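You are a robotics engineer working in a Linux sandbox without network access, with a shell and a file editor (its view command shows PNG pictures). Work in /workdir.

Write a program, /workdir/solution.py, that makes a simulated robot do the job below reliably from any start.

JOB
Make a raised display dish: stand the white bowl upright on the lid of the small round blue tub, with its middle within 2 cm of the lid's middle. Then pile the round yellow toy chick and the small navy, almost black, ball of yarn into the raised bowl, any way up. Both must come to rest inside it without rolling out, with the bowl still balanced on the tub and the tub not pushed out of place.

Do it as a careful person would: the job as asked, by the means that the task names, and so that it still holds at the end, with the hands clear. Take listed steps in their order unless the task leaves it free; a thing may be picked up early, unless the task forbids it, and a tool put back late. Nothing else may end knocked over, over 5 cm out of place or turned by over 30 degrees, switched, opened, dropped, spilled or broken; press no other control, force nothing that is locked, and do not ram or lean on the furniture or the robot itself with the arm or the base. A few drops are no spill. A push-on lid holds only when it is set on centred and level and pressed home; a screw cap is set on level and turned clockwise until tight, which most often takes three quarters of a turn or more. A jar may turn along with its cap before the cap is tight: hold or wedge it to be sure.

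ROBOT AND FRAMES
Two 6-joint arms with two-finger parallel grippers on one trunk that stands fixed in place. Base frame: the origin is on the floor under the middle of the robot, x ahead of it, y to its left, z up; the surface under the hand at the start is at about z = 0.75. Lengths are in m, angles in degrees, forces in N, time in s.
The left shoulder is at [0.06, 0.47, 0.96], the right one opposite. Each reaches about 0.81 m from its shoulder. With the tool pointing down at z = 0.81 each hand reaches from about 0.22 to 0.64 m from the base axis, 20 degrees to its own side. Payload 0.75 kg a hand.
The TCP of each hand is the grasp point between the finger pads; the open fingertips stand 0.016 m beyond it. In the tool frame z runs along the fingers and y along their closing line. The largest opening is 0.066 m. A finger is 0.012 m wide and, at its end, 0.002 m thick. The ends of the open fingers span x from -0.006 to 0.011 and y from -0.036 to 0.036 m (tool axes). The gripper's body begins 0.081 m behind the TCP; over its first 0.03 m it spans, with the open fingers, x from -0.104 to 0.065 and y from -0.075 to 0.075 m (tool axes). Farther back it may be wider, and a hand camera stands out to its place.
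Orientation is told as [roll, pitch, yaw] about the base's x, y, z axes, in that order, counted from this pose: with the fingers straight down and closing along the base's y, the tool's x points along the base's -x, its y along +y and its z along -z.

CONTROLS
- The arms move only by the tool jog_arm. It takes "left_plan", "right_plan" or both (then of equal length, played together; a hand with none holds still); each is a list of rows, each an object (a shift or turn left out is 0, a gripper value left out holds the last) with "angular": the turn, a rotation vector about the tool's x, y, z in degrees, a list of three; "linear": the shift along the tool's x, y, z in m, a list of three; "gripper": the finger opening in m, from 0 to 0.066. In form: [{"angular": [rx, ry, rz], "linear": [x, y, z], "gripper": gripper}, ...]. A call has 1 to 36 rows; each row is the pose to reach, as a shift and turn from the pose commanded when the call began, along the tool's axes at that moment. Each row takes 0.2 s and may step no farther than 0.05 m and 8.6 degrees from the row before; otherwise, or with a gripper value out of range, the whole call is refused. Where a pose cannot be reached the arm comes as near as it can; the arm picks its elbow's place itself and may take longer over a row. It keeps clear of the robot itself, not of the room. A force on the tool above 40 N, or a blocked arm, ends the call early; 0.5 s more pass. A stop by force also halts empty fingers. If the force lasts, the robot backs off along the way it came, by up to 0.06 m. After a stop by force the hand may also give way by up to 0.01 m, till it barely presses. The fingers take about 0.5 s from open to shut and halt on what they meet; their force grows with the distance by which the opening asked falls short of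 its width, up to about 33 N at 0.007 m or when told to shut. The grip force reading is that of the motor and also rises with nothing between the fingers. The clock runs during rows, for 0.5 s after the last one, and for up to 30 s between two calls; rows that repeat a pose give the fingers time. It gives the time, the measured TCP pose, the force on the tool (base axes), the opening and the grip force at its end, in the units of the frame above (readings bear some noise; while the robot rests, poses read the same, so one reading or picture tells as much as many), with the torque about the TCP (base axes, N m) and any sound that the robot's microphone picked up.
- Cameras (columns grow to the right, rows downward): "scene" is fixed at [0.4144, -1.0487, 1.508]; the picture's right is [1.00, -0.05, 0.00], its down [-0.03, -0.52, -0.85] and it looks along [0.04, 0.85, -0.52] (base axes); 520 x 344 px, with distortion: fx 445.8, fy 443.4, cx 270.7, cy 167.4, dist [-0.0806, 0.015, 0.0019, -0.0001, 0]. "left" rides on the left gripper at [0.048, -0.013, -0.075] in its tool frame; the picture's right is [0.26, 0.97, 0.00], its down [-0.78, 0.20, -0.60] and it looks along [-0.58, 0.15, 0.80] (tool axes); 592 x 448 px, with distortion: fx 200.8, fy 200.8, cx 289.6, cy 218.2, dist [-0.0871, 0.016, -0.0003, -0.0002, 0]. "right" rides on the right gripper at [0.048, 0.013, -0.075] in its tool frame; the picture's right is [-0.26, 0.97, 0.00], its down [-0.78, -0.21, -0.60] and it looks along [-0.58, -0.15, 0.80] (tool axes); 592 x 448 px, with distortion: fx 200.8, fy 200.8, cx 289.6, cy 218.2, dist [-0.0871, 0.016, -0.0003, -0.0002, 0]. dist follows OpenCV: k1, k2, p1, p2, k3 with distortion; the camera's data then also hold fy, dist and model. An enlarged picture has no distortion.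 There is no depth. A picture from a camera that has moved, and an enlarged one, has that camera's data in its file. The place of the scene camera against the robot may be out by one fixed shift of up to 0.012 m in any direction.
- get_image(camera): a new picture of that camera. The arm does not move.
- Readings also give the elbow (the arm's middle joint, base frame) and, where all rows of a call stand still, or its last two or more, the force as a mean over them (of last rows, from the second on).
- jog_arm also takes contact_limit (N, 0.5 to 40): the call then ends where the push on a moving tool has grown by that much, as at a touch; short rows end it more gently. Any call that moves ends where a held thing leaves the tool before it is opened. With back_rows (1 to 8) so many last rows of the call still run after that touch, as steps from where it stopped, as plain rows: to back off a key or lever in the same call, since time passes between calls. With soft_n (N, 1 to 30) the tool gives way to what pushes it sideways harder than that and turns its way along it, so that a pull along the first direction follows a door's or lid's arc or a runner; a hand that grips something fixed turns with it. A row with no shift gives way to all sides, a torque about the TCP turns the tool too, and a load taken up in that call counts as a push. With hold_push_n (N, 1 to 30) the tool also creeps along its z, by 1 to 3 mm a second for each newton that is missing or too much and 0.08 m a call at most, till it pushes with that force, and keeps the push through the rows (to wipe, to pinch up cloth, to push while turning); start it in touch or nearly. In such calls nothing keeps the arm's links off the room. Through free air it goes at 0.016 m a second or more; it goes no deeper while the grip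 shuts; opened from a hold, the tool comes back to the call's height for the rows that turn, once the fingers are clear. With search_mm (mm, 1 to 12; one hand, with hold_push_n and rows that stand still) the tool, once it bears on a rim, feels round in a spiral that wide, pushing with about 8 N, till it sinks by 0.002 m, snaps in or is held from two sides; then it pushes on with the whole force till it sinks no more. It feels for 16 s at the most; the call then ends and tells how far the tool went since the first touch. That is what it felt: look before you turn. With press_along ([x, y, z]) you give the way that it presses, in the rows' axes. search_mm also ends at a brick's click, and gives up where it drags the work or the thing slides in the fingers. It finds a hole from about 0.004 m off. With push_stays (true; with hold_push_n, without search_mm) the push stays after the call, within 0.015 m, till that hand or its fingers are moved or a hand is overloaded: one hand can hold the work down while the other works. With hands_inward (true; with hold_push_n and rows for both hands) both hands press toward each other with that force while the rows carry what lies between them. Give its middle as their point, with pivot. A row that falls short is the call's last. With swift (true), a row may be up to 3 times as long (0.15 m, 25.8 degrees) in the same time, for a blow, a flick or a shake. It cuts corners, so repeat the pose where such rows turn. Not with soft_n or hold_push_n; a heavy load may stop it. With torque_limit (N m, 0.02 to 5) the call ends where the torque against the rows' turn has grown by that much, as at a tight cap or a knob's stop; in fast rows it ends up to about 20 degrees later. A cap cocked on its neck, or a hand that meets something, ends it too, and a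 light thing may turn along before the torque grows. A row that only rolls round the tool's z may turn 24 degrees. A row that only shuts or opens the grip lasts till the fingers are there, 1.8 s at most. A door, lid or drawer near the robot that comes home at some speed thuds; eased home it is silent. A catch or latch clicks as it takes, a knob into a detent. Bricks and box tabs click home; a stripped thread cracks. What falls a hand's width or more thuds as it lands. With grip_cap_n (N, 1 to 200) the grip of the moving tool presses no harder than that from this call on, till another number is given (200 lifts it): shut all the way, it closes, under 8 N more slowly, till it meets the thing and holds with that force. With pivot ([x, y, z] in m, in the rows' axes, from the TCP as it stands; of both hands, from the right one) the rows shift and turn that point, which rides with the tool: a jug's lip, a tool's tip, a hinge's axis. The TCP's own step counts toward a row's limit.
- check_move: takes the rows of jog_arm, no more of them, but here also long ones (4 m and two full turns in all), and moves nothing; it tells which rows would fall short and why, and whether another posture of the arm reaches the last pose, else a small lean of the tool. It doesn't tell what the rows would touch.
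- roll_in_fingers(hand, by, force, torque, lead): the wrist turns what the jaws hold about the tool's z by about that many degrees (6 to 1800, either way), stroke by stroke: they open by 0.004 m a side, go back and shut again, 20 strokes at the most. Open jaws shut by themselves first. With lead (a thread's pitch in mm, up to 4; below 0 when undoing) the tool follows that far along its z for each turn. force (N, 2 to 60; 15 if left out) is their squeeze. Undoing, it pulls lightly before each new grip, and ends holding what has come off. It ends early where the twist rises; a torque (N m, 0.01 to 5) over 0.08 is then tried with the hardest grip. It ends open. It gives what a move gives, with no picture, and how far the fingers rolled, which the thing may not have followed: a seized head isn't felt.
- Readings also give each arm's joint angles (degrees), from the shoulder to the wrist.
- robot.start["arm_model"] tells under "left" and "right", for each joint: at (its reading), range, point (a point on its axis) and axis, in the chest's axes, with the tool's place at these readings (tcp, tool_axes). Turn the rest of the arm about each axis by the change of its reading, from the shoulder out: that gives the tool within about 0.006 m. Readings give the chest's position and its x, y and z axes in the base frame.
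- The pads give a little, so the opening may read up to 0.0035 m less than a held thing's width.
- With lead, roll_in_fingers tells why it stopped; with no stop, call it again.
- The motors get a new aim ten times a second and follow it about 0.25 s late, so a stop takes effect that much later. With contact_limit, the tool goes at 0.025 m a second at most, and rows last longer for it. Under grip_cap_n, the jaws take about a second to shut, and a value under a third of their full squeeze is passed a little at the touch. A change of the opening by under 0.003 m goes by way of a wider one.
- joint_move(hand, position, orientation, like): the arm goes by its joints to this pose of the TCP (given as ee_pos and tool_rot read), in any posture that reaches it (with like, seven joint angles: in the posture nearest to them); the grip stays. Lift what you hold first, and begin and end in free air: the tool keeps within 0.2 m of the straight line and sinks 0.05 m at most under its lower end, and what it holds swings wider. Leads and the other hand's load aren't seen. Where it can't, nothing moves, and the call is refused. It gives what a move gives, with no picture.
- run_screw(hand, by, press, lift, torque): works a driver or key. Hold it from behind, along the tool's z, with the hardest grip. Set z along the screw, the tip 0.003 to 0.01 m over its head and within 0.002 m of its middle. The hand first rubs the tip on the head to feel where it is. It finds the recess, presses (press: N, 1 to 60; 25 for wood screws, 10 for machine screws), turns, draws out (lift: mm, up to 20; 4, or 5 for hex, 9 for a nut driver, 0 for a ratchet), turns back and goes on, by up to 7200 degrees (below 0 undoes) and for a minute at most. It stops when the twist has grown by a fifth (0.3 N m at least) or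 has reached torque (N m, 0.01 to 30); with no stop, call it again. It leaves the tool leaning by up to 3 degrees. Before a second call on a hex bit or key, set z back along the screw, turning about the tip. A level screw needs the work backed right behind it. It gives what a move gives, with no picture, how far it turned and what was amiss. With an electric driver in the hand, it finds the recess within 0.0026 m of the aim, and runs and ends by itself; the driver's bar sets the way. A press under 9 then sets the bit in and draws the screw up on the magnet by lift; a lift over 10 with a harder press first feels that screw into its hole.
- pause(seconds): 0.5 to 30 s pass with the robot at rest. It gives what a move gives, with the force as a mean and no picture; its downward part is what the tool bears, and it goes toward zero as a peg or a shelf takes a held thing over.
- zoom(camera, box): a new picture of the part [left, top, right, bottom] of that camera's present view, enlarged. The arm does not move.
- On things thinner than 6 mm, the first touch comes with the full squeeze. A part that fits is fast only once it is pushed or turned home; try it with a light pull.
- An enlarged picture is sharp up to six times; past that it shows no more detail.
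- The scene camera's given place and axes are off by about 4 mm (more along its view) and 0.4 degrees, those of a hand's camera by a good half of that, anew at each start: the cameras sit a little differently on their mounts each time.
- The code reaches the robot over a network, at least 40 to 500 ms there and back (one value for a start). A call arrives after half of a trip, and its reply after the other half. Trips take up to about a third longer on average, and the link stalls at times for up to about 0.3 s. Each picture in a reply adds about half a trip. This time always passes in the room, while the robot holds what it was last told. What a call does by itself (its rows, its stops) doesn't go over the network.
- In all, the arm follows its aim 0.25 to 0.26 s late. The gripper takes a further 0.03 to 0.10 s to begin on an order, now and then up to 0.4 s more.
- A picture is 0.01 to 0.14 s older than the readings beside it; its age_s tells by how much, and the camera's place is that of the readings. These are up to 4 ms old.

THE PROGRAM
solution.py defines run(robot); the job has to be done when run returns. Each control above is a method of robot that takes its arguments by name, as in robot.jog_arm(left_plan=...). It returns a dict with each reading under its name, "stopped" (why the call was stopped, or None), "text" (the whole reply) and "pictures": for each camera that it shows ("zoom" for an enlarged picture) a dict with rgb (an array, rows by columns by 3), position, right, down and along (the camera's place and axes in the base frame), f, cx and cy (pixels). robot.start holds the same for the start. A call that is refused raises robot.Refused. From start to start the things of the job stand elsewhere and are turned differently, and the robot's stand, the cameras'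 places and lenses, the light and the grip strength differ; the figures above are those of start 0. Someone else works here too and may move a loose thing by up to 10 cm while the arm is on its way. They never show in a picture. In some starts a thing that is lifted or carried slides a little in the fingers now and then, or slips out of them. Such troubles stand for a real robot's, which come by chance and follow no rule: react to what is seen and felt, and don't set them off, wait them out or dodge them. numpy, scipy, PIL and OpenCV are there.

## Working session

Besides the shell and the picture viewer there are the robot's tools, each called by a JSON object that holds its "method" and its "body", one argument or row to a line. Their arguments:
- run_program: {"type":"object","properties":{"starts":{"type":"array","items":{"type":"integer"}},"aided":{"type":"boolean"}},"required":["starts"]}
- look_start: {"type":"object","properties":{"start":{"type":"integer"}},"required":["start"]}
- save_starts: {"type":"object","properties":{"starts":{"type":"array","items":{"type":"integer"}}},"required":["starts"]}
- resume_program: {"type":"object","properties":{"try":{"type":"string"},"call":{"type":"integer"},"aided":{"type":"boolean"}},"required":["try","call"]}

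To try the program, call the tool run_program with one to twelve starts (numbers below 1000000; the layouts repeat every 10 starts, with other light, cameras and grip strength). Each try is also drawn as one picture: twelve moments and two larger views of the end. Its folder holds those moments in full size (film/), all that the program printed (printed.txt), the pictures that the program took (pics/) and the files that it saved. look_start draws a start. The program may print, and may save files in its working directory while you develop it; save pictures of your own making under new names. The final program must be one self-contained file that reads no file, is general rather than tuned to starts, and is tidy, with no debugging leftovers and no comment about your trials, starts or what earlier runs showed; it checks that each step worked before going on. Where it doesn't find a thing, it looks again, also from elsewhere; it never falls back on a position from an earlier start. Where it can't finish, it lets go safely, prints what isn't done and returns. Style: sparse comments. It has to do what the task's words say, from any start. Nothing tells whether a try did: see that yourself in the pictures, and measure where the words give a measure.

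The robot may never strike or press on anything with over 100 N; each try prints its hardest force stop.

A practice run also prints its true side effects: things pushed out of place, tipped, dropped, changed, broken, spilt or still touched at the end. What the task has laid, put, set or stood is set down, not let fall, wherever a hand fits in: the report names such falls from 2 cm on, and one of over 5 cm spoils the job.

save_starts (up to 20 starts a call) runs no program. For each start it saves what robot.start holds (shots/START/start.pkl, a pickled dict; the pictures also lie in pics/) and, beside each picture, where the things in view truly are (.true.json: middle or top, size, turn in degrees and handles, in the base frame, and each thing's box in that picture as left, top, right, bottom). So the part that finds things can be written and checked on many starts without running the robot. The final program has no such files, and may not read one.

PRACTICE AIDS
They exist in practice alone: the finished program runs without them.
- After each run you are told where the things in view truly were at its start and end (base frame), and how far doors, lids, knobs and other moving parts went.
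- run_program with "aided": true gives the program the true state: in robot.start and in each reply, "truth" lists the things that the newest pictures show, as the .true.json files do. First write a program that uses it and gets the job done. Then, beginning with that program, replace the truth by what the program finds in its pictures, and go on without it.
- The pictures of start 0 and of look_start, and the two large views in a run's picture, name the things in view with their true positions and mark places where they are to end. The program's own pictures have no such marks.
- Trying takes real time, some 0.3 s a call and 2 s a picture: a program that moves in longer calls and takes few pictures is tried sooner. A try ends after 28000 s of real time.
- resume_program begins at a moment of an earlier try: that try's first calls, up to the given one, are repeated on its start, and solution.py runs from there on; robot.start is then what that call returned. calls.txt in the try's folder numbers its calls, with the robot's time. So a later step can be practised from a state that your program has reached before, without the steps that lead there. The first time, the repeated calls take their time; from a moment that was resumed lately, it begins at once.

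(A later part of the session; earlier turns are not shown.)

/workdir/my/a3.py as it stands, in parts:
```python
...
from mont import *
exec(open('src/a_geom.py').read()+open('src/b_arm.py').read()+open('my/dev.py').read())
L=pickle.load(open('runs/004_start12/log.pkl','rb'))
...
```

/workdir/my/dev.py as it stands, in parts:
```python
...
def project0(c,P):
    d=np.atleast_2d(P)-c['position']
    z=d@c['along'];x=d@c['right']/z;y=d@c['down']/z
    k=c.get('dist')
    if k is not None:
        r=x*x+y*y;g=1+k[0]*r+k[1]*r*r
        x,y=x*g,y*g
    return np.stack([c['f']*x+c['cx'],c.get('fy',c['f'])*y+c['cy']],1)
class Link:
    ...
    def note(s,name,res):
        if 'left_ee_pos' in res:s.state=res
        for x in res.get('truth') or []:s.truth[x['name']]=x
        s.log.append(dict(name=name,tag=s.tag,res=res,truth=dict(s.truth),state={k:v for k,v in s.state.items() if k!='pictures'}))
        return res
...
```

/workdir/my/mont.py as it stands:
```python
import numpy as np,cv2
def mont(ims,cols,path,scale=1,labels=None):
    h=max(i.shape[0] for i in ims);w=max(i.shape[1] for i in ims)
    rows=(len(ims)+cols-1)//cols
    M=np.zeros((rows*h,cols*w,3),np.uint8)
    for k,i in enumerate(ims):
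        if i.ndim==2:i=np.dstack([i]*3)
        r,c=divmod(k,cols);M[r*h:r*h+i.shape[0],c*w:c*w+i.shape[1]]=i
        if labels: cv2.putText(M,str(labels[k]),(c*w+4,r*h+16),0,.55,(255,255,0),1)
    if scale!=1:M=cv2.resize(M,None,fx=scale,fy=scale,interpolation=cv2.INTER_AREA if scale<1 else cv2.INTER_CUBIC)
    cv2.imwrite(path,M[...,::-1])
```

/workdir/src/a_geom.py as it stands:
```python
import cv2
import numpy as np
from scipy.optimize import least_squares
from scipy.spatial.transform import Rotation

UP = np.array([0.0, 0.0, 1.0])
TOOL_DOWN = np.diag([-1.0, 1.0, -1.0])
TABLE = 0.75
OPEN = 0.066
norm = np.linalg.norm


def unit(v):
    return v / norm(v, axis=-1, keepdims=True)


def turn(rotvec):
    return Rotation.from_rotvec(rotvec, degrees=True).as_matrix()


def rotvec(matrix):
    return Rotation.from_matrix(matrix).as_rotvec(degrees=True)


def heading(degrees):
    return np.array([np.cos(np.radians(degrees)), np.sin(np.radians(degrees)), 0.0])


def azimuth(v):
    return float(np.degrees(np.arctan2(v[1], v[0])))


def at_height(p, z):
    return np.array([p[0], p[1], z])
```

View /workdir/my/a.png

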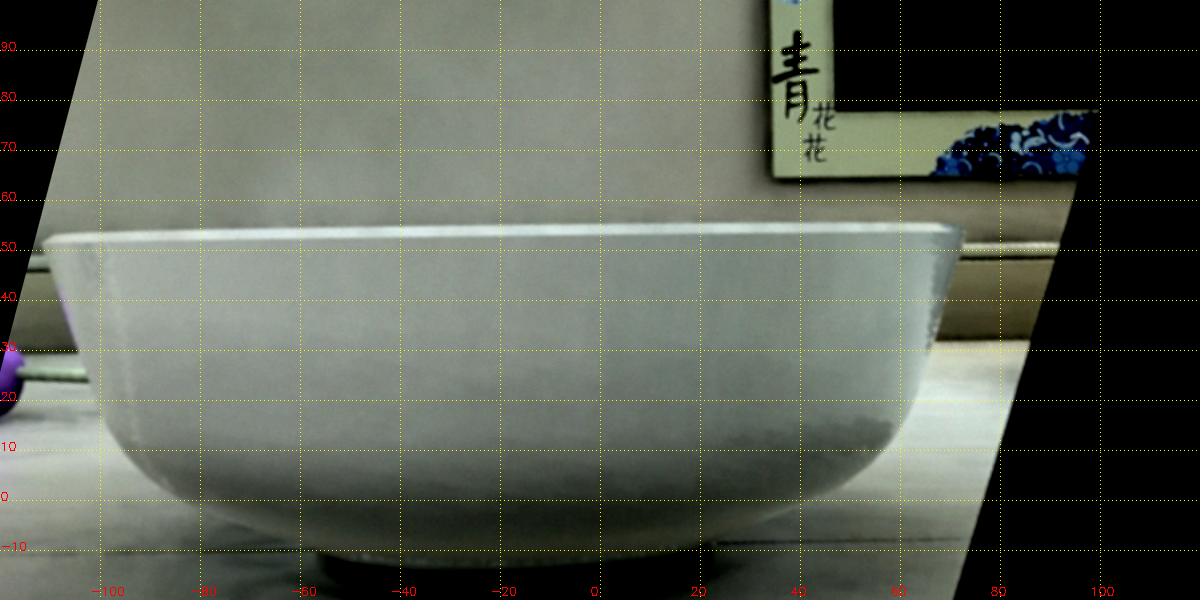

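```bash
cd /workdir; cat > src/c_view.py <<'E'
RIM_RADIUS, BOWL_HEIGHT, BOWL_FLOOR = 0.083, 0.060, 0.008
TUB_RADIUS, LID_RADIUS, TUB_HEIGHT = 0.040, 0.043, 0.068
RADIUS = {"chick": 0.0175, "ball": 0.0243}
# Height over its foot of the point that stands for each thing: the middle of rim, lid or body.
HEIGHT = {"bowl": BOWL_HEIGHT, "tub": TUB_HEIGHT, "chick": 0.031, "ball": 0.0225}
ANGLES = np.linspace(0, 2 * np.pi, 96, endpoint=False)[:, None]


def ramp(x, low, high):
    return np.clip((x - low) / (high - low), 0, 1).astype(np.float32)


def ring(axis):
    first = unit(np.cross(axis, [0.8, 0.6, 0.0] if abs(axis[2]) > 0.1 else UP))
    return np.cos(ANGLES) * first + np.sin(ANGLES) * np.cross(axis, first)


def outline(name, centre, axis, eye):
    """Points on the outline of a thing seen from eye, and their outward normals."""
    if name in RADIUS:
        sight, sine = unit(centre - eye), min(0.9, RADIUS[name] / norm(centre - eye))
        normals = ring(sight) * np.sqrt(1 - sine ** 2) - sine * sight
        return centre + RADIUS[name] * normals, normals
    if name == "bowl":
        points, tangents = centre + RIM_RADIUS * ring(axis), np.cross(axis, ring(axis))
    else:
        front = unit(at_height(eye - centre, 0))
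        side = np.cross(UP, front)
        arc = np.linspace(-1.15, 1.15, 30)[:, None]
        out = np.cos(arc) * front + np.sin(arc) * side
        drop = np.linspace(0.018, 0.06, 12)[:, None] * UP
        points = centre + np.vstack([(TUB_RADIUS - 0.001) * out - (TUB_HEIGHT - 0.002) * UP,
                                     LID_RADIUS * out - 0.008 * UP,
                                     TUB_RADIUS * side - drop, -TUB_RADIUS * side - drop])
        tangents = np.vstack([np.cross(UP, out), np.cross(out, UP), unit(drop), -unit(drop)])
    return points, unit(np.cross(tangents, eye - points))


class Sighting:
    def __init__(self, centre, axis, score, seen):
        self.centre, self.axis, self.score, self.seen = centre, axis, score, seen


class View:
    """A picture, in which the things are found by their colour and outline."""

    def __init__(self, picture, robot_spheres=()):
        self.eye = np.array(picture["position"], float)
        self.axes = np.array([picture[key] for key in ("right", "down", "along")], float)
        self.focal = np.array([picture["f"], picture.get("fy", picture["f"])])
        self.middle = np.array([picture["cx"], picture["cy"]])
        self.dist = picture.get("dist", np.zeros(5))
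        rgb = cv2.GaussianBlur(np.asarray(picture["rgb"], np.float32), (0, 0), 0.8)
        self.size = np.array(rgb.shape[1::-1])
        pixels = rgb[::4, ::4].reshape(-1, 3)
        light = pixels.sum(1)
        white = np.median(pixels[light >= 0.55 * np.percentile(light, 85)], axis=0) + 1.0
        red, green, blue = np.moveaxis(rgb / white, 2, 0)
        grey = (red + green + blue) / 3
        self.maps = {
            "bowl": np.log(grey + 0.1),
            "tub": ramp((np.minimum(green, blue) - red) / (grey + 0.1), 0.12, 0.36) * ramp(blue / (green + 0.01), 0.85, 1.0),
            "chick": ramp((np.minimum(red, green) - blue) / (grey + 0.1), 0.12, 0.36) * ramp(red / (green + 0.01), 0.95, 1.05),
            "ball": ramp(grey, 0.42, 0.14),
        }
        self.grey = grey
        self.clear = np.ones(grey.shape, np.float32)
        for *centre, radius in robot_spheres:
            sight = np.array(centre) - self.eye
            if sight @ self.axes[2] > 1.2 * radius:
                edge = self.project(centre + radius * ring(unit(sight))[::6])
                cv2.fillConvexPoly(self.clear, edge.round().astype(np.int32), 0)

    def project(self, points):
        local = (points - self.eye) @ self.axes.T
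        depth = np.maximum(local[..., 2], 1e-6)
        x, y = np.clip(local[..., 0] / depth, -4, 4), np.clip(local[..., 1] / depth, -4, 4)
        k1, k2, p1, p2, k3 = self.dist
        r = x * x + y * y
        gain = 1 + r * (k1 + r * (k2 + r * k3))
        bent = [x * gain + 2 * p1 * x * y + p2 * (r + 2 * x * x), y * gain + 2 * p2 * x * y + p1 * (r + 2 * y * y)]
        return np.stack(bent, -1) * self.focal + self.middle

    def sample(self, image, points):
        uv = self.project(points).astype(np.float32)
        return cv2.remap(image, uv.reshape(len(uv), -1, 2), None, cv2.INTER_LINEAR).reshape(uv.shape[:-1])

    def candidates(self, name, around, reach):
        cell = 0.002
        steps = np.arange(-reach - 0.1, reach + 0.1, cell)
        x, y = np.meshgrid(steps, steps)
        grid = around + np.stack([x, y, 0 * x], -1)
        flat = self.sample(self.maps[name], grid)
        clear = cv2.erode(self.sample(self.clear, grid), np.ones((3, 3)))
        if name == "bowl":
            gy, gx = np.gradient(flat)
            edges = clear * (gx + 1j * gy) ** 2 / (gx * gx + gy * gy + 0.015 ** 2)
            steps = np.arange(-48, 49) * cell
            spot = steps + 1j * steps[:, None]
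            kernel = np.exp(-((abs(spot) - RIM_RADIUS) / 0.004) ** 2 + 2j * np.angle(spot))
            vote = cv2.filter2D(edges.real, -1, kernel.real) + cv2.filter2D(edges.imag, -1, kernel.imag)
            vote /= abs(kernel).sum()
        else:
            if name == "tub":
                below = grid + 0.025 * unit((self.eye - grid) * [1, 1, 0] + 1e-9) - 0.04 * UP
                flat, clear = self.sample(self.maps[name], below), 1
            size = RADIUS.get(name, 0.03) / cell
            vote = cv2.GaussianBlur(flat * clear, (0, 0), 0.5 * size) - cv2.GaussianBlur(flat * clear, (0, 0), size)
        peaks = (vote == cv2.dilate(vote, np.ones((7, 7)))) & (vote > 0.05) & (np.hypot(x, y) <= reach)
        return grid[peaks][np.argsort(-vote[peaks])[:6]]

    def refine(self, name, centre, axis, height_doubt, tilt_doubt):
        height, upright = centre[2], axis
        pixel = norm(centre - self.eye) / self.focal[0]
        for span in (0.012, 0.009, 0.007, 0.005, 0.004, 0.003, 0.002):
            span = max(span, 2 * pixel)
            points, normals = outline(name, centre, axis, self.eye)
            offsets = np.linspace(-span, span, 25)
            lines = points[:, None] + offsets[:, None] * normals[:, None]
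            strength = self.edge(name, lines, normals[:, None], pixel)
            best = np.argmax(strength * np.exp(-(offsets / span) ** 2), axis=1)
            trust = ramp(strength[np.arange(len(best)), best], 0.3, 1.0)
            rows = np.c_[normals, np.radians(np.cross(points - centre, normals))[:, :2]]
            prior = 1 / np.array([0.05, 0.05, height_doubt, tilt_doubt, tilt_doubt]) ** 2
            pull = np.r_[0, 0, height - centre[2], np.degrees(np.cross(axis, upright))[:2]]
            weight = trust
            for _ in range(5):
                weighted = rows.T * weight / max(span, 0.003) ** 2
                step = np.linalg.solve(weighted @ rows + np.diag(prior), weighted @ offsets[best] + prior * pull)
                weight = trust / (1 + ((offsets[best] - rows @ step) / (0.3 * span)) ** 2) ** 2
            centre, axis = centre + step[:3], turn([step[3], step[4], 0]) @ axis
        return self.rate(name, centre, axis)

    def edge(self, name, points, normals, pixel):
        step = normals * (pixel if name == "bowl" else max(pixel, 0.001))
        fall = self.sample(self.maps[name], points - step) - self.sample(self.maps[name], points + step)
        clear = self.sample(self.clear, points - step) * self.sample(self.clear, points + step) > 0.99
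        return clear * (np.sqrt(np.abs(fall) / 0.06) if name == "bowl" else fall / 0.3)

    def rate(self, name, centre, axis):
        pixel = norm(centre - self.eye) / self.focal[0]
        points, normals = outline(name, centre, axis, self.eye)
        gap = normals * max(1.5 * pixel, 0.003)
        clear = self.sample(self.clear, points + gap) * self.sample(self.clear, points - gap) > 0.99
        if name == "bowl":
            lines = points[:, None] + np.linspace(-0.5, 0.5, 5)[:, None] * gap[:, None]
            tangents = np.cross(axis, unit(points - centre))
            across, along = (np.mean(self.edge(name, lines, way[:, None], pixel) ** 4, 1) for way in (normals, tangents))
            good = (across - 2 * along) / (across + 2 * along + 0.15) * ramp(self.sample(self.grey, points - gap), 0.3, 0.5)
        else:
            good = self.sample(self.maps[name], points - gap) * (1 - self.sample(self.maps[name], points + gap))
            if name in RADIUS:
                inner = (points + centre) / 2
                good *= self.sample(self.maps[name], inner)
        return Sighting(centre, axis, good[clear].sum() / (clear.sum() + 0.2 * (~clear).sum()), clear.mean())

    def find(self, name, around, reach, height_doubt=0.0002, tilt_doubt=0.05, axis=UP):
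        """The best match within reach of a point, at about that point's height."""
        levels = [0] if name != "bowl" or height_doubt < 0.004 else [0, -0.012, 0.012]
        fits = [self.refine(name, start, axis, height_doubt, tilt_doubt)
                for level in levels for start in self.candidates(name, around + level * UP, reach)]
        fits = [fit for fit in fits if abs(fit.centre[2] - around[2]) < 0.01 + 3 * height_doubt]
        self.fits = sorted(fits, key=lambda fit: -fit.score)
        return max(fits, key=lambda fit: fit.score, default=None)


E
cat > my/t1.py <<'E'
import sys,json,glob,time;sys.path.insert(0,'my')
from mont import *
exec(open('src/a_geom.py').read()+open('src/c_view.py').read()+open('my/dev.py').read())
res={n:[] for n in HEIGHT}
t=time.time()
for i in sorted(int(p.split('/')[1]) for p in glob.glob('shots/*')):
    S=pickle.load(open(f'shots/{i}/start.pkl','rb'))
    T={t['name'].split()[-1]:np.array(t['centre']) for c in('scene','left','right') for t in json.load(open(f'shots/{i}/pics/000_{c}.true.json'))['things']}
    v=View(S['pictures']['scene']);o=[];E=[];bad=False
    for n in HEIGHT:
        f=v.find(n,np.array([.47,0,TABLE+HEIGHT[n]]),.55)
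        if f is None or n not in T:o.append(n+' none');bad=True;continue
        e=(f.centre-T[n])[:2]*1000
        other=max([g.score for g in v.fits if norm((g.centre-T[n])[:2])>.04],default=0)
        o.append(f'{n} {e.round(0)} {f.score:.2f}/{other:.2f}');E.append((n,e,f.score,other))
        bad|=f.score<.7 or other>.5
    m=np.median([e[1] for e in E],0)
    for n,e,s,ot in E:res[n].append([*(e-m),s,ot,*e]);bad|=norm(e-m)>6
    if bad:print(i,*o)
for n,r in res.items():
    r=np.array(r);print(n,'rel sd',r[:,:2].std(0).round(1),'abs sd',r[:,4:].std(0).round(1),'absmax',np.abs(r[:,4:]).max(0).round(1),'score',np.percentile(r[:,2],[0,10,50]).round(2),'other',np.percentile(r[:,3],[50,90,100]).round(2))
print(time.time()-t)
E
```

```text
(no output)
```

{"method": "save_starts", "body": {
  "starts": [20,21,22,23,24,25,26,27,28,29,30,31,32,33,34,35,36,37,38,39]
}}

```text
shots/20: start.pkl, pics/000_scene.true.json, pics/000_right.true.json, pics/000_left.true.json
shots/21: start.pkl, pics/000_scene.true.json, pics/000_right.true.json, pics/000_left.true.json
shots/22: start.pkl, pics/000_scene.true.json, pics/000_right.true.json, pics/000_left.true.json
shots/23: start.pkl, pics/000_scene.true.json, pics/000_right.true.json, pics/000_left.true.json
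shots/24: start.pkl, pics/000_scene.true.json, pics/000_right.true.json, pics/000_left.true.json
shots/25: start.pkl, pics/000_scene.true.json, pics/000_right.true.json, pics/000_left.true.json
shots/26: start.pkl, pics/000_scene.true.json, pics/000_right.true.json, pics/000_left.true.json
shots/27: start.pkl, pics/000_scene.true.json, pics/000_right.true.json, pics/000_left.true.json
shots/28: start.pkl, pics/000_scene.true.json, pics/000_right.true.json, pics/000_left.true.json
shots/29: start.pkl, pics/000_scene.true.json, pics/000_right.true.json, pics/000_left.true.json
shots/30: start.pkl, pics/000_scene.true.json, pics/000_right.true.json, pics/000_left.true.json
shots/31: start.pkl, pics/000_scene.true.json, pics/000_right.true.json, pics/000_left.true.json
shots/32: start.pkl, pics/000_scene.true.json, pics/000_right.true.json, pics/000_left.true.json
shots/33: start.pkl, pics/000_scene.true.json, pics/000_right.true.json, pics/000_left.true.json
shots/34: start.pkl, pics/000_scene.true.json, pics/000_right.true.json, pics/000_left.true.json
shots/35: start.pkl, pics/000_scene.true.json, pics/000_right.true.json, pics/000_left.true.json
shots/36: start.pkl, pics/000_scene.true.json, pics/000_right.true.json, pics/000_left.true.json
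shots/37: start.pkl, pics/000_scene.true.json, pics/000_right.true.json, pics/000_left.true.json
shots/38: start.pkl, pics/000_scene.true.json, pics/000_right.true.json, pics/000_left.true.json
shots/39: start.pkl, pics/000_scene.true.json, pics/000_right.true.json, pics/000_left.true.json
```

{"method": "save_starts", "body": {
  "starts": [40,41,42,43,44,45,46,47,48,49,50,51,52,53,54,55,56,57,58,59]
}}

```text
shots/40: start.pkl, pics/000_scene.true.json, pics/000_right.true.json, pics/000_left.true.json
shots/41: start.pkl, pics/000_scene.true.json, pics/000_right.true.json, pics/000_left.true.json
shots/42: start.pkl, pics/000_scene.true.json, pics/000_right.true.json, pics/000_left.true.json
shots/43: start.pkl, pics/000_scene.true.json, pics/000_right.true.json, pics/000_left.true.json
shots/44: start.pkl, pics/000_scene.true.json, pics/000_right.true.json, pics/000_left.true.json
shots/45: start.pkl, pics/000_scene.true.json, pics/000_right.true.json, pics/000_left.true.json
shots/46: start.pkl, pics/000_scene.true.json, pics/000_right.true.json, pics/000_left.true.json
shots/47: start.pkl, pics/000_scene.true.json, pics/000_right.true.json, pics/000_left.true.json
shots/48: start.pkl, pics/000_scene.true.json, pics/000_right.true.json, pics/000_left.true.json
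shots/49: start.pkl, pics/000_scene.true.json, pics/000_right.true.json, pics/000_left.true.json
shots/50: start.pkl, pics/000_scene.true.json, pics/000_right.true.json, pics/000_left.true.json
shots/51: start.pkl, pics/000_scene.true.json, pics/000_right.true.json, pics/000_left.true.json
shots/52: start.pkl, pics/000_scene.true.json, pics/000_right.true.json, pics/000_left.true.json
shots/53: start.pkl, pics/000_scene.true.json, pics/000_right.true.json, pics/000_left.true.json
shots/54: start.pkl, pics/000_scene.true.json, pics/000_right.true.json, pics/000_left.true.json
shots/55: start.pkl, pics/000_scene.true.json, pics/000_right.true.json, pics/000_left.true.json
shots/56: start.pkl, pics/000_scene.true.json, pics/000_right.true.json, pics/000_left.true.json
shots/57: start.pkl, pics/000_scene.true.json, pics/000_right.true.json, pics/000_left.true.json
shots/58: start.pkl, pics/000_scene.true.json, pics/000_right.true.json, pics/000_left.true.json
shots/59: start.pkl, pics/000_scene.true.json, pics/000_right.true.json, pics/000_left.true.json
```

```bash
cd /workdir; python3 my/t1.py
```

```text
0 bowl [-2. -3.] 0.63/0.56 tub [0. 1.] 0.39/0.00 chick [-2. -9.] 0.57/0.00 ball [ 1. -6.] 0.65/0.34
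1 bowl [-0. -3.] 0.86/0.36 tub [-1.  1.] 0.40/0.10 chick [ 3. -6.] 0.86/0.00 ball [ 7. -6.] 0.96/0.41
2 bowl [7. 8.] 0.70/0.44 tub [ 4. -4.] 0.18/0.00 chick [3. 2.] 0.77/0.02 ball [6. 7.] 0.94/0.47
3 bowl [-9. -1.] 0.73/0.43 tub [-11.   3.] 0.20/0.00 chick [-8. -5.] 0.72/0.00 ball [-7. -3.] 0.80/0.36
4 bowl [-16.  12.] 0.76/0.26 tub [-9.  0.] 0.12/0.00 chick [-6. 14.] 0.61/0.00 ball [-8. 15.] 0.91/0.39
5 bowl [-6. 10.] 0.87/0.40 tub [-5.  9.] 0.27/0.00 chick [-7.  2.] 0.75/0.05 ball [-3.  3.] 0.86/0.37
6 bowl [-4.  2.] 0.74/0.19 tub [-6.  6.] 0.26/0.00 chick [-9.  1.] 0.84/0.02 ball [-7. -2.] 0.89/0.34
7 bowl [10. -7.] 0.78/0.59 tub [ 5. -5.] 0.36/0.00 chick [  5. -10.] 0.80/0.00 ball [ 11. -11.] 0.94/0.33
8 bowl [ 7. -8.] 0.90/0.37 tub [4. 4.] 0.09/0.00 chick [ 9. -9.] 0.77/0.00 ball [11. -7.] 0.80/0.40
9 bowl [ 2. -6.] 0.82/0.33 tub [ 3. -9.] 0.25/0.00 chick [-1. -6.] 0.75/0.03 ball [ 1. -3.] 0.92/0.55
10 bowl [  0. -13.] 0.90/0.26 tub [ -1. -14.] 0.45/0.00 chick [  2. -22.] 0.85/0.09 ball [  3. -21.] 0.96/0.25
11 bowl [  6. -13.] 0.70/0.24 tub [-1. -9.] 0.36/0.00 chick [  4. -16.] 0.87/0.00 ball [  7. -16.] 0.94/0.40
12 bowl [2. 7.] 0.78/0.43 tub [0. 9.] 0.39/0.00 chick [ 2. -1.] 0.85/0.03 ball [4. 2.] 0.77/0.43
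13 bowl [-2.  4.] 0.80/0.39 tub [-7. -0.] 0.27/0.00 chick [-1.  1.] 0.73/0.00 ball [ 1. -0.] 0.93/0.38
14 bowl [ -2. -13.] 0.86/0.47 tub [ -5. -12.] 0.50/0.00 chick [ -0. -28.] 0.81/0.00 ball [  4. -26.] 0.98/0.35
15 bowl [-4. -2.] 0.84/0.56 tub none chick [-3. -2.] 0.76/0.00 ball [-0. -2.] 0.93/0.42
16 bowl [-6.  8.] 0.78/0.37 tub [-10.  11.] 0.16/0.00 chick [-2.  3.] 0.91/0.00 ball [-6.  4.] 0.71/0.44
17 bowl [ -0. -11.] 0.75/0.55 tub [  6. -12.] 0.10/0.00 chick [-1. -6.] 0.62/0.05 ball [ 3. -5.] 0.76/0.47
18 bowl [  9. -10.] 0.84/0.49 tub [  4. -15.] 0.35/0.00 chick [5. 0.] 0.88/0.00 ball [ 7. -2.] 0.71/0.49
19 bowl [ 6. -5.] 0.85/0.38 tub [ 4. -2.] 0.24/0.00 chick [  7. -12.] 0.90/0.00 ball [  9. -12.] 0.70/0.41
20 bowl [-5. -5.] 0.83/0.44 tub [-9.  2.] 0.14/0.00 chick [-6. -7.] 0.86/0.00 ball [-3. -9.] 0.87/0.39
21 bowl [ 4. -2.] 0.74/0.25 tub [-5.  4.] 0.35/0.00 chick [-0.  2.] 0.82/0.00 ball [2. 2.] 0.93/0.42
22 bowl [-0. -0.] 0.66/0.51 tub [-3.  1.] 0.40/0.00 chick [-3. -7.] 0.80/0.00 ball [ 1. -0.] 0.64/0.37
23 bowl [ 0. -2.] 0.84/0.17 tub [-6.  2.] 0.11/0.00 chick [ 1. -5.] 0.64/0.11 ball [ 4. -3.] 0.79/0.43
24 bowl [11. -6.] 0.78/0.43 tub [  5. -20.] 0.14/0.00 chick [  9. -10.] 0.77/0.00 ball [12. -8.] 0.85/0.45
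25 bowl [6. 4.] 0.83/0.49 tub [9. 5.] 0.29/0.00 chick [11. -4.] 0.84/0.00 ball [15.  0.] 0.81/0.42
26 bowl [-15.   0.] 0.79/0.12 tub [-19.   2.] 0.31/0.09 chick [-21.  -7.] 0.92/0.00 ball [-16.  -8.] 0.88/0.41
27 bowl [ 1. -1.] 0.65/0.14 tub [-3.  6.] 0.23/0.00 chick [-1.  1.] 0.84/0.00 ball [ 1. -1.] 0.98/0.46
28 bowl [-2. -2.] 0.70/0.39 tub [-6. -2.] 0.27/0.00 chick [ 1. -7.] 0.87/0.00 ball [ 0. -6.] 0.84/0.43
29 bowl [2. 5.] 0.72/0.30 tub [1. 3.] 0.13/0.00 chick [1. 2.] 0.70/0.00 ball [2. 1.] 0.71/0.39
30 bowl [ 1. -6.] 0.81/0.04 tub [ 2. -5.] 0.26/0.00 chick [  3. -13.] 0.77/0.03 ball [  4. -10.] 0.90/0.42
31 bowl [ 1. 11.] 0.82/0.33 tub [-5. 13.] 0.26/0.00 chick [ 3. 10.] 0.91/0.00 ball [ 6. 11.] 0.93/0.37
32 bowl [ 2. -6.] 0.85/0.42 tub [-1.  6.] 0.13/0.00 chick [ 1. -6.] 0.81/0.02 ball [ 3. -7.] 0.81/0.47
33 bowl [-6. -6.] 0.90/0.59 tub [-9. -7.] 0.47/0.10 chick [-17. -12.] 0.88/0.01 ball [-14. -11.] 0.88/0.41
34 bowl [11.  8.] 0.75/0.43 tub [13. 12.] 0.25/0.00 chick [15.  2.] 0.88/0.00 ball [19.  4.] 0.87/0.44
35 bowl [12.  8.] 0.80/0.52 tub [19. -2.] 0.11/0.00 chick [11.  6.] 0.69/0.06 ball [15.  6.] 0.90/0.40
36 bowl [5. 3.] 0.78/0.04 tub [0. 6.] 0.29/0.00 chick [ 4. -2.] 0.90/0.02 ball [ 7. -2.] 0.81/0.41
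37 bowl [2. 2.] 0.85/0.52 tub [-1.  5.] 0.13/0.00 chick [-3.  1.] 0.76/0.00 ball [3. 1.] 0.60/0.28
38 bowl [10.  2.] 0.79/0.52 tub [ 6. 12.] 0.19/0.00 chick [9. 6.] 0.94/0.00 ball [10.  6.] 0.81/0.38
39 bowl [ 1. -6.] 0.84/0.11 tub [ 1. -6.] 0.12/0.00 chick [ 0. -8.] 0.67/0.05 ball [ 1. -8.] 0.80/0.42
40 bowl [-3. -5.] 0.79/0.51 tub [-11.  -4.] 0.08/0.00 chick [-3. -8.] 0.63/0.08 ball [ 0. -5.] 0.79/0.39
41 bowl [  7. -12.] 0.77/0.22 tub [ 4. -6.] 0.20/0.00 chick [ 2. -8.] 0.66/0.00 ball [ 5. -5.] 0.74/0.52
42 bowl [-0. -1.] 0.83/0.46 tub [-0.  6.] 0.20/0.00 chick [-2.  6.] 0.67/0.00 ball [-2.  7.] 0.96/0.54
43 bowl [-7.  3.] 0.73/0.54 tub [-9. 12.] 0.34/0.00 chick [-4.  7.] 0.66/0.05 ball [-6.  6.] 0.85/0.35
44 bowl [ 9. -9.] 0.78/0.07 tub [-2. -8.] 0.13/0.00 chick [ 6. -9.] 0.75/0.05 ball [ 10. -10.] 0.96/0.38
45 bowl [-2. -5.] 0.85/0.36 tub [-10.  -7.] 0.16/0.00 chick [-0. -9.] 0.82/0.00 ball [  3. -10.] 0.93/0.40
46 bowl [6. 0.] 0.72/0.31 tub [4. 7.] 0.17/0.00 chick [ 6. -2.] 0.85/0.11 ball [ 8. -3.] 0.85/0.48
47 bowl [ 3. -4.] 0.75/0.43 tub [-8.  4.] 0.10/0.00 chick [ 1. -2.] 0.66/0.03 ball [ 5. -1.] 0.84/0.42
48 bowl [11. -2.] 0.62/0.26 tub [-1. -2.] 0.14/0.00 chick [10. -5.] 0.88/0.00 ball [10. -4.] 0.85/0.63
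49 bowl [ 1. -8.] 0.80/0.32 tub none chick [-1. -4.] 0.60/0.00 ball [-3. -5.] 0.84/0.38
50 bowl [13. 10.] 0.87/0.54 tub [17.  9.] 0.20/0.00 chick [11.  8.] 0.84/0.00 ball [13.  9.] 0.92/0.41
51 bowl [2. 7.] 0.67/0.37 tub [ 1. 11.] 0.42/0.00 chick [3. 3.] 0.88/0.00 ball [5. 6.] 0.97/0.41
52 bowl [ 7. -7.] 0.80/0.49 tub none chick [ 2. -3.] 0.63/0.03 ball [ 3. -2.] 0.98/0.44
53 bowl [1. 2.] 0.72/0.24 tub [570. 248.] 0.15/0.15 chick [-5.  0.] 0.77/0.00 ball [-2. -1.] 0.86/0.38
54 bowl [4. 6.] 0.75/0.21 tub [-3. 13.] 0.15/0.00 chick [2. 5.] 0.87/0.00 ball [4. 6.] 0.97/0.29
55 bowl [-4.  7.] 0.79/0.38 tub [-8. -3.] 0.09/0.00 chick [2. 1.] 0.65/0.00 ball [3. 4.] 0.91/0.40
56 bowl [  5. -15.] 0.76/0.39 tub [ -1. -11.] 0.20/0.00 chick [  5. -15.] 0.73/0.00 ball [  5. -13.] 0.92/0.56
57 bowl [-8. -0.] 0.76/0.41 tub [-7.  1.] 0.47/0.00 chick [-10.  -4.] 0.85/0.00 ball [-8. -6.] 0.90/0.36
58 bowl [-6. -2.] 0.75/0.16 tub [-15.  -3.] 0.17/0.00 chick [-7. -6.] 0.84/0.00 ball [-4. -6.] 0.88/0.50
59 bowl [-5.  5.] 0.81/0.24 tub [-7.  9.] 0.32/0.00 chick [-6.  4.] 0.83/0.02 ball [-6.  3.] 0.79/0.39
bowl rel sd [1.9 2.6] abs sd [6.3 6.7] absmax [16. 15.] score [0.62 0.7  0.78] other [0.39 0.54 0.59]
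tub rel sd [75.3 32.5] abs sd [75.3 33.4] absmax [569.7 248.2] score [0.08 0.11 0.2 ] other [0.   0.   0.15]
chick rel sd [1.8 2.3] abs sd [6.5 7.5] absmax [20.8 27.7] score [0.57 0.64 0.8 ] other [0.   0.05 0.11]
ball rel sd [1.8 2. ] abs sd [6.8 7.4] absmax [18.9 25.6] score [0.6  0.71 0.87] other [0.41 0.49 0.63]
24.153844356536865
```

```bash
cd /workdir; cat > my/t2.py <<'E'
import sys,json,glob,time;sys.path.insert(0,'my')
from mont import *
exec(open('src/a_geom.py').read()+open('src/c_view.py').read()+open('my/dev.py').read())
ims=[[],[],[]]
for i in (0,4,8,14,15,17,23,40,49,52,53):
    S=pickle.load(open(f'shots/{i}/start.pkl','rb'))
    T={t['name'].split()[-1]:np.array(t['centre']) for c in('scene','left','right') for t in json.load(open(f'shots/{i}/pics/000_{c}.true.json'))['things']}
    p=S['pictures']['scene'];v=View(p);u=v.project(T['tub']).astype(int);sl=np.s_[u[1]-40:u[1]+30,u[0]-35:u[0]+35]
    up=lambda a:cv2.resize(a,(140,140),interpolation=cv2.INTER_CUBIC)
    r,g,b=np.moveaxis(cv2.GaussianBlur(p['rgb'][sl].astype('f4'),(0,0),.8),2,0)
    l=np.log((b+10)/(g+10));l-=np.median(l)
    ims[0].append(up(p['rgb'][sl]));ims[1].append(up((v.maps['tub'][sl]*255).astype('u1')));ims[2].append(up((l*1000+60).clip(0,255).astype('u1')))
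    print(i,np.degrees(np.arcsin(unit(v.eye-T['tub'])[2])).round(),end='; ')
mont(sum(ims,[]),11,'my/a.png')
E
python3 my/t2.py
```

```text
0 34.0; 4 57.0; 8 60.0; 14 40.0; 15 67.0; 17 55.0; 23 58.0; 40 62.0; 49 66.0; 52 64.0; 53 54.0; 
```

View /workdir/my/a.png

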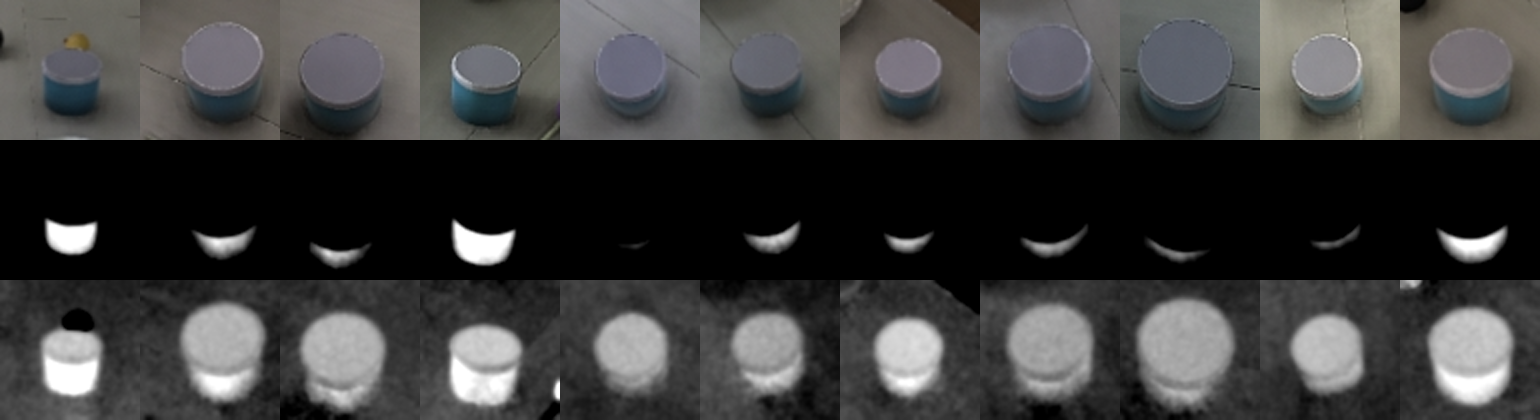

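```bash
cd /workdir; python3 - <<'E'
s=open('src/c_view.py').read()
a=s.index('        front = unit(at_height(eye - centre, 0))');b=s.index('    return points, unit(np.cross(tangents')
s=s[:a]+'''        back = unit(at_height(centre - eye, 0))
        side = np.cross(back, UP)
        arc = np.linspace(-1.6, 1.6, 56)[:, None]
        out = np.cos(arc) * back + np.sin(arc) * side
        drop = np.linspace(0.015, 0.045, 6)[:, None] * UP
        points = centre + np.vstack([LID_RADIUS * out - 0.001 * UP, TUB_RADIUS * side - drop, -TUB_RADIUS * side - drop])
        tangents = np.vstack([np.cross(UP, out), unit(drop), -unit(drop)])
'''+s[b:]
a=s.index('            "tub": ramp(');b=s.index('            "chick": ramp(')
s=s[:a]+'''            "tub": np.clip(np.log((blue + 0.1) / (green + 0.1)), -0.15, 0.25) / 0.12,
'''+s[b:]
s=s.replace('''ramp(grey, 0.42, 0.14),
        }''','''ramp(np.log(grey + 0.05), -0.5, -2.0),
        }
        self.teal = (np.minimum(green, blue) - red) / (grey + 0.1)''')
a=s.index('            if name == "tub":\n                below');b=s.index('            vote = cv2.GaussianBlur(flat * clear')
s=s[:a]+'''            size = RADIUS.get(name, LID_RADIUS) / cell
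'''+s[b:]
s=s.replace('''        peaks = (vote''','''            if name == "tub":
                vote *= ramp(self.sample(self.grey, grid), 0.3, 0.5)
        peaks = (vote''')
a=s.index('        else:\n            good = self.sample(self.maps[name], points - gap)');b=s.index('        return Sighting(centre, axis, good')
s=s[:a]+'''            inner = (points + centre) / 2
            shown = self.sample(self.clear, inner) > 0.99
            good *= ramp(((self.sample(self.grey, inner) > 0.35) & shown).sum() / (shown.sum() + 1), 0.3, 0.7)
        else:
            inside, outside, core = (self.sample(self.maps[name], p) for p in (points - gap, points + gap, (points + centre) / 2))
            good = ramp(np.minimum(inside, core) - outside, 0.15, 0.5)
            if name == "tub":
                front = unit(at_height(self.eye - centre, 0))
                wall = centre + TUB_RADIUS * front - np.linspace(0.02, 0.055, 8)[:, None] * UP
                blue = ramp(self.sample(self.teal, wall).max() - np.median(self.sample(self.teal, (points + centre) / 2)), 0.03, 0.1)
                from_above = unit(self.eye - centre)[2] > 0.93
                good *= ramp(self.sample(self.grey, (points + centre) / 2), 0.25, 0.4) * (0.9 if from_above else 0.4 + 0.6 * blue)
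            else:
                good *= ramp(np.minimum(inside, core), 0.45, 0.75)
'''+s[b:]
s=s.replace('0.2 * (~clear).sum()','0.3 * (~clear).sum()')
open('src/c_view.py','w').write(s)
s=open('my/t1.py').read()
s=s.replace('''other=max([g.score for g in v.fits if norm((g.centre-T[n])[:2])>.04],default=0)''','''og=[g for g in v.fits if norm((g.centre-T[n])[:2])>.04];other=og[0].score if og else 0''')
s=s.replace('''o.append(f'{n} {e.round(0)} {f.score:.2f}/{other:.2f}');''','''(f.score<.65 or other>.52) and o.append(f'{n} {e.round(0)} {f.score:.2f}/{other:.2f} '+(f'{og[0].centre[:2].round(2)} {og[0].seen:.1f}' if other>.5 else ''));''')
s=s.replace("bad|=f.score<.7 or other>.5","bad|=f.score<.65 or other>.52").replace("bad|=norm(e-m)>6","bad|=norm(e-m)>9")
open('my/t1.py','w').write(s)
E
python3 my/t1.py
```

```text
0 bowl [-2. -3.] 0.63/0.56 [ 0.52 -0.28] 1.0 chick [-2. -9.] 0.59/0.00  ball [ 0. -2.] 0.49/0.23 
2 tub [147. -31.] 0.16/0.16 
3 ball [-9. -1.] 0.64/0.40 
7 bowl [10. -7.] 0.78/0.59 [ 0.47 -0.42] 1.0
9 ball [ 1. -3.] 0.96/0.59 [ 0.52 -0.48] 1.0
12 ball [4. 7.] 0.55/0.41 
15 bowl [-4. -2.] 0.84/0.56 [ 0.37 -0.3 ] 1.0
16 ball [-8.  4.] 0.57/0.49 
17 bowl [ -0. -11.] 0.75/0.55 [ 0.46 -0.29] 1.0
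18 ball [ 8. -3.] 0.58/0.37 
19 ball [ 9. -6.] 0.54/0.40 
21 ball [1. 3.] 0.97/0.62 [ 0.14 -0.12] 1.0
22 ball [-0.  1.] 0.49/0.29 
33 bowl [-6. -6.] 0.90/0.59 [ 0.32 -0.23] 1.0 tub [-76. -68.] 0.14/0.14 
36 ball [ 3. -1.] 0.61/0.40 
37 bowl [2. 2.] 0.85/0.52 [ 0.44 -0.34] 1.0 ball [-163. -341.] 0.69/0.69 [ 0.2  -0.39] 1.0
41 ball [ 5. -8.] 0.64/0.60 [ 0.43 -0.55] 1.0
42 ball [-3.  6.] 0.98/0.62 [ 0.52 -0.54] 1.0
43 bowl [-7.  3.] 0.73/0.54 [ 0.42 -0.24] 1.0
48 bowl [11. -2.] 0.62/0.26  ball [ 8. -2.] 0.77/0.63 [0.2  0.16] 1.0
50 bowl [13. 10.] 0.87/0.54 [ 0.55 -0.19] 1.0
bowl rel sd [2.3 2.9] abs sd [6.3 6.7] absmax [16. 15.] score [0.62 0.7  0.78] other [0.39 0.54 0.59]
tub rel sd [19.9  8.7] abs sd [22.2 11.3] absmax [147.4  68. ] score [0.14 0.94 1.  ] other [0.2  0.33 0.43]
chick rel sd [1.4 2. ] abs sd [6.5 7.5] absmax [20.9 27.7] score [0.59 0.76 0.93] other [0.   0.   0.01]
ball rel sd [20.6 44. ] abs sd [22.2 44. ] absmax [162.8 341.2] score [0.49 0.61 0.85] other [0.43 0.51 0.69]
25.263683319091797
```

```bash
cd /workdir; cat > my/t2.py <<'E'
import sys,json,glob,time;sys.path.insert(0,'my')
from mont import *
exec(open('src/a_geom.py').read()+open('src/c_view.py').read()+open('my/dev.py').read())
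ims=[[],[]]
for i in (0,3,12,16,18,19,22,36,37,41):
    S=pickle.load(open(f'shots/{i}/start.pkl','rb'))
    T={t['name'].split()[-1]:np.array(t['centre']) for c in('scene','left','right') for t in json.load(open(f'shots/{i}/pics/000_{c}.true.json'))['things']}
    p=S['pictures']['scene'];v=View(p);u=v.project(T['ball']).astype(int);sl=np.s_[u[1]-20:u[1]+20,u[0]-20:u[0]+20]
    up=lambda a:cv2.resize(a,(160,160),interpolation=cv2.INTER_CUBIC)
    f=v.find('ball',T['ball'],.05)
    a=up((p['rgb'][sl]*1.5).clip(0,255).astype('u1'))
    for q in v.project(outline('ball',f.centre,UP,v.eye)[0])[::4]:cv2.circle(a,((q-u+20.5)*4).astype(int),1,(255,0,0))
    ims[0].append(a);ims[1].append(up((v.maps['ball'][sl]*255).astype('u1')))
    k=v.project(f.centre).astype(int)
    if i in(0,22,37):print((v.grey[k[1]-12:k[1]+18,k[0]]*100).astype(int))
mont(sum(ims,[]),10,'my/a.png')
E
python3 my/t2.py
```

```text
[107 106 106 106 105 101  84  51  21   9   7   7   7   7   7   6   6   5   5   6  14  32  48  59  67  76  86  94  98 101]
[ 99  99 100  99  88  57  23   8   6   7   7   7   7   7   7   7   7   7   6   5   6  17  37  56  65  70  75  79  85  89]
[120 120 120 109  72  33  17  13  11   8   7   6   7   7   6   6   6   6   5   4   3   7  24  47  60  68  74  81  87  92]
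```

View /workdir/my/a.png

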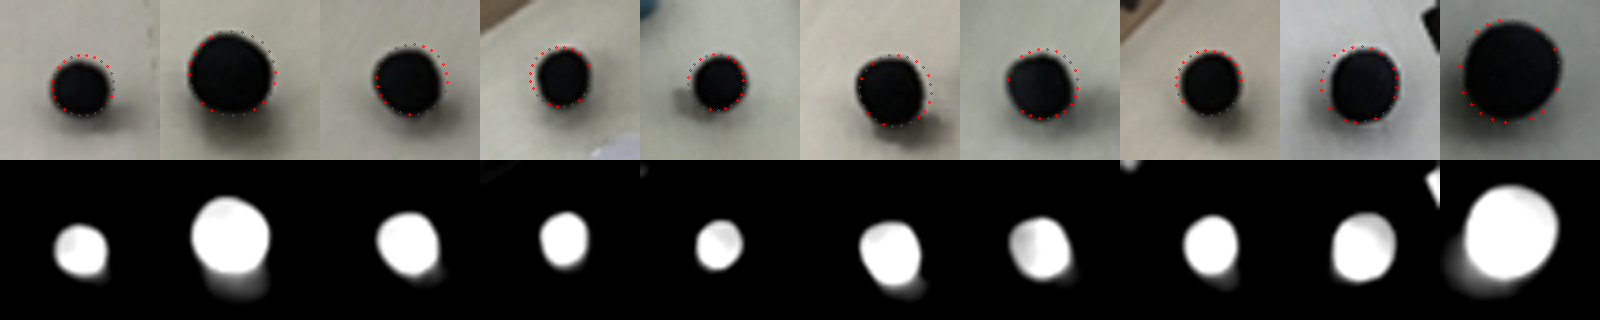

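```bash
cd /workdir; python3 - <<'E'
s=open('src/c_view.py').read()
s=s.replace('"ball": 0.0243}','"ball": 0.023}\nLUMPS = {"bowl": 0.001, "tub": 0.0007, "chick": 0.0005, "ball": 0.0015}')
s=s.replace('ramp(np.log(grey + 0.05), -0.5, -2.0)','ramp(grey, 0.5, 0.1)')
a=s.index('    def refine(');b=s.index('    def edge(')
s=s[:a]+'''    def refine(self, name, centre, axis, height, height_doubt, tilt_doubt):
        """Fits place, tilt and size to the edges near the outline."""
        upright, swell = axis, 0.0
        pixel = norm(centre - self.eye) / self.focal[0]
        prior = 1 / np.array([0.05, 0.05, height_doubt, tilt_doubt, tilt_doubt, np.hypot(LUMPS[name], 0.4 * pixel)]) ** 2
        for span in (0.012, 0.010, 0.008, 0.006, 0.005, 0.004, 0.003, 0.002):
            span = max(span, 2 * pixel, 4 * LUMPS[name])
            points, normals = outline(name, centre, axis, self.eye)
            offsets = np.linspace(-span, span, 25)
            lines = points[:, None] + (swell + offsets[:, None]) * normals[:, None]
            strength = self.edge(name, lines, normals[:, None], pixel)
            best = np.argmax(strength * np.exp(-(offsets / span) ** 2), axis=1)
            weight = trust = ramp(strength[np.arange(len(best)), best], 0.3, 1.0)
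            rows = np.c_[normals, np.radians(np.cross(points - centre, normals))[:, :2], np.ones(len(points))]
            pull = np.r_[0, 0, height - centre[2], np.degrees(np.cross(axis, upright))[:2], -swell]
            for _ in range(5):
                weighted = rows.T * weight / (0.5 * span) ** 2
                step = np.linalg.solve(weighted @ rows + np.diag(prior), weighted @ offsets[best] + prior * pull)
                weight = trust / (1 + ((offsets[best] - rows @ step) / (0.6 * span)) ** 2) ** 2
            centre, axis, swell = centre + step[:3], turn([step[3], step[4], 0]) @ axis, swell + step[5]
        sighting = self.rate(name, centre, axis)
        sighting.swell = swell
        return sighting

'''+s[b:]
s=s.replace('self.refine(name, start, axis, height_doubt','self.refine(name, start, axis, around[2], height_doubt')
s=s.replace('gap = normals * max(1.5 * pixel, 0.003)','gap = normals * (max(pixel, 0.001) + 2 * LUMPS[name])')
s=s.replace('[np.argsort(-vote[peaks])[:6]]','[np.argsort(-vote[peaks])[:int(3 + 30 * reach)]]').replace('np.ones((7, 7))','np.ones((11, 11))')
s=s.replace('''                good *= ramp(np.minimum(inside, core), 0.45, 0.75)
''','''                good *= ramp(core, 0.5, 0.85)
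            if name == "ball":
                around = centre + 2 * (points - centre)
                dim = (self.sample(self.grey, around) < 0.4) & (self.sample(self.clear, around) > 0.99)
                good *= ramp(dim.mean(), 0.9, 0.2)
''')
s=s.replace('''            vote = cv2.GaussianBlur(flat * clear, (0, 0), 0.5 * size) - cv2.GaussianBlur(flat * clear, (0, 0), size)
            if name == "tub":
                vote *= ramp(self.sample(self.grey, grid), 0.3, 0.5)
''','''            flat = cv2.GaussianBlur(flat * clear, (0, 0), 0.15 * size)
            vote = np.mean([ramp(np.minimum(flat, np.roll(flat, (0.5 * step).round().astype(int), (0, 1)))
                                 - np.roll(flat, (1.7 * step).round().astype(int), (0, 1)), 0.1, 0.8)
                            for step in size * ring(UP)[::8, :2]], axis=0)
            vote = cv2.GaussianBlur(vote, (0, 0), 0.3 * size)
''')
open('src/c_view.py','w').write(s)
E
python3 my/t1.py | grep -v '^[0-9]* bowl [^a-z]*$'
```

```text
14
17 bowl [ -0. -12.] 0.75/0.55 [ 0.46 -0.29] 1.0 ball [ 2. -4.] 1.00/0.68 [0.15 0.38] 1.0
46 ball [ 8. -4.] 1.00/0.54 [0.16 0.08] 1.0
56 ball [  5. -13.] 1.00/0.71 [0.15 0.28] 1.0
bowl rel sd [2.  3.2] abs sd [6.3 6.5] absmax [15.9 14.6] score [0.6  0.69 0.78] other [0.38 0.52 0.59]
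tub rel sd [0.9 1.5] abs sd [6.  6.9] absmax [18.4 18.6] score [0.79 0.97 1.  ] other [0.22 0.31 0.41]
chick rel sd [1.3 2.1] abs sd [6.6 7.4] absmax [20.6 27.6] score [0.71 0.79 0.95] other [0. 0. 0.]
ball rel sd [1.2 1.6] abs sd [6.7 7.5] absmax [17.9 25.1] score [0.94 1.   1.  ] other [0.37 0.48 0.71]
38.785003662109375
```

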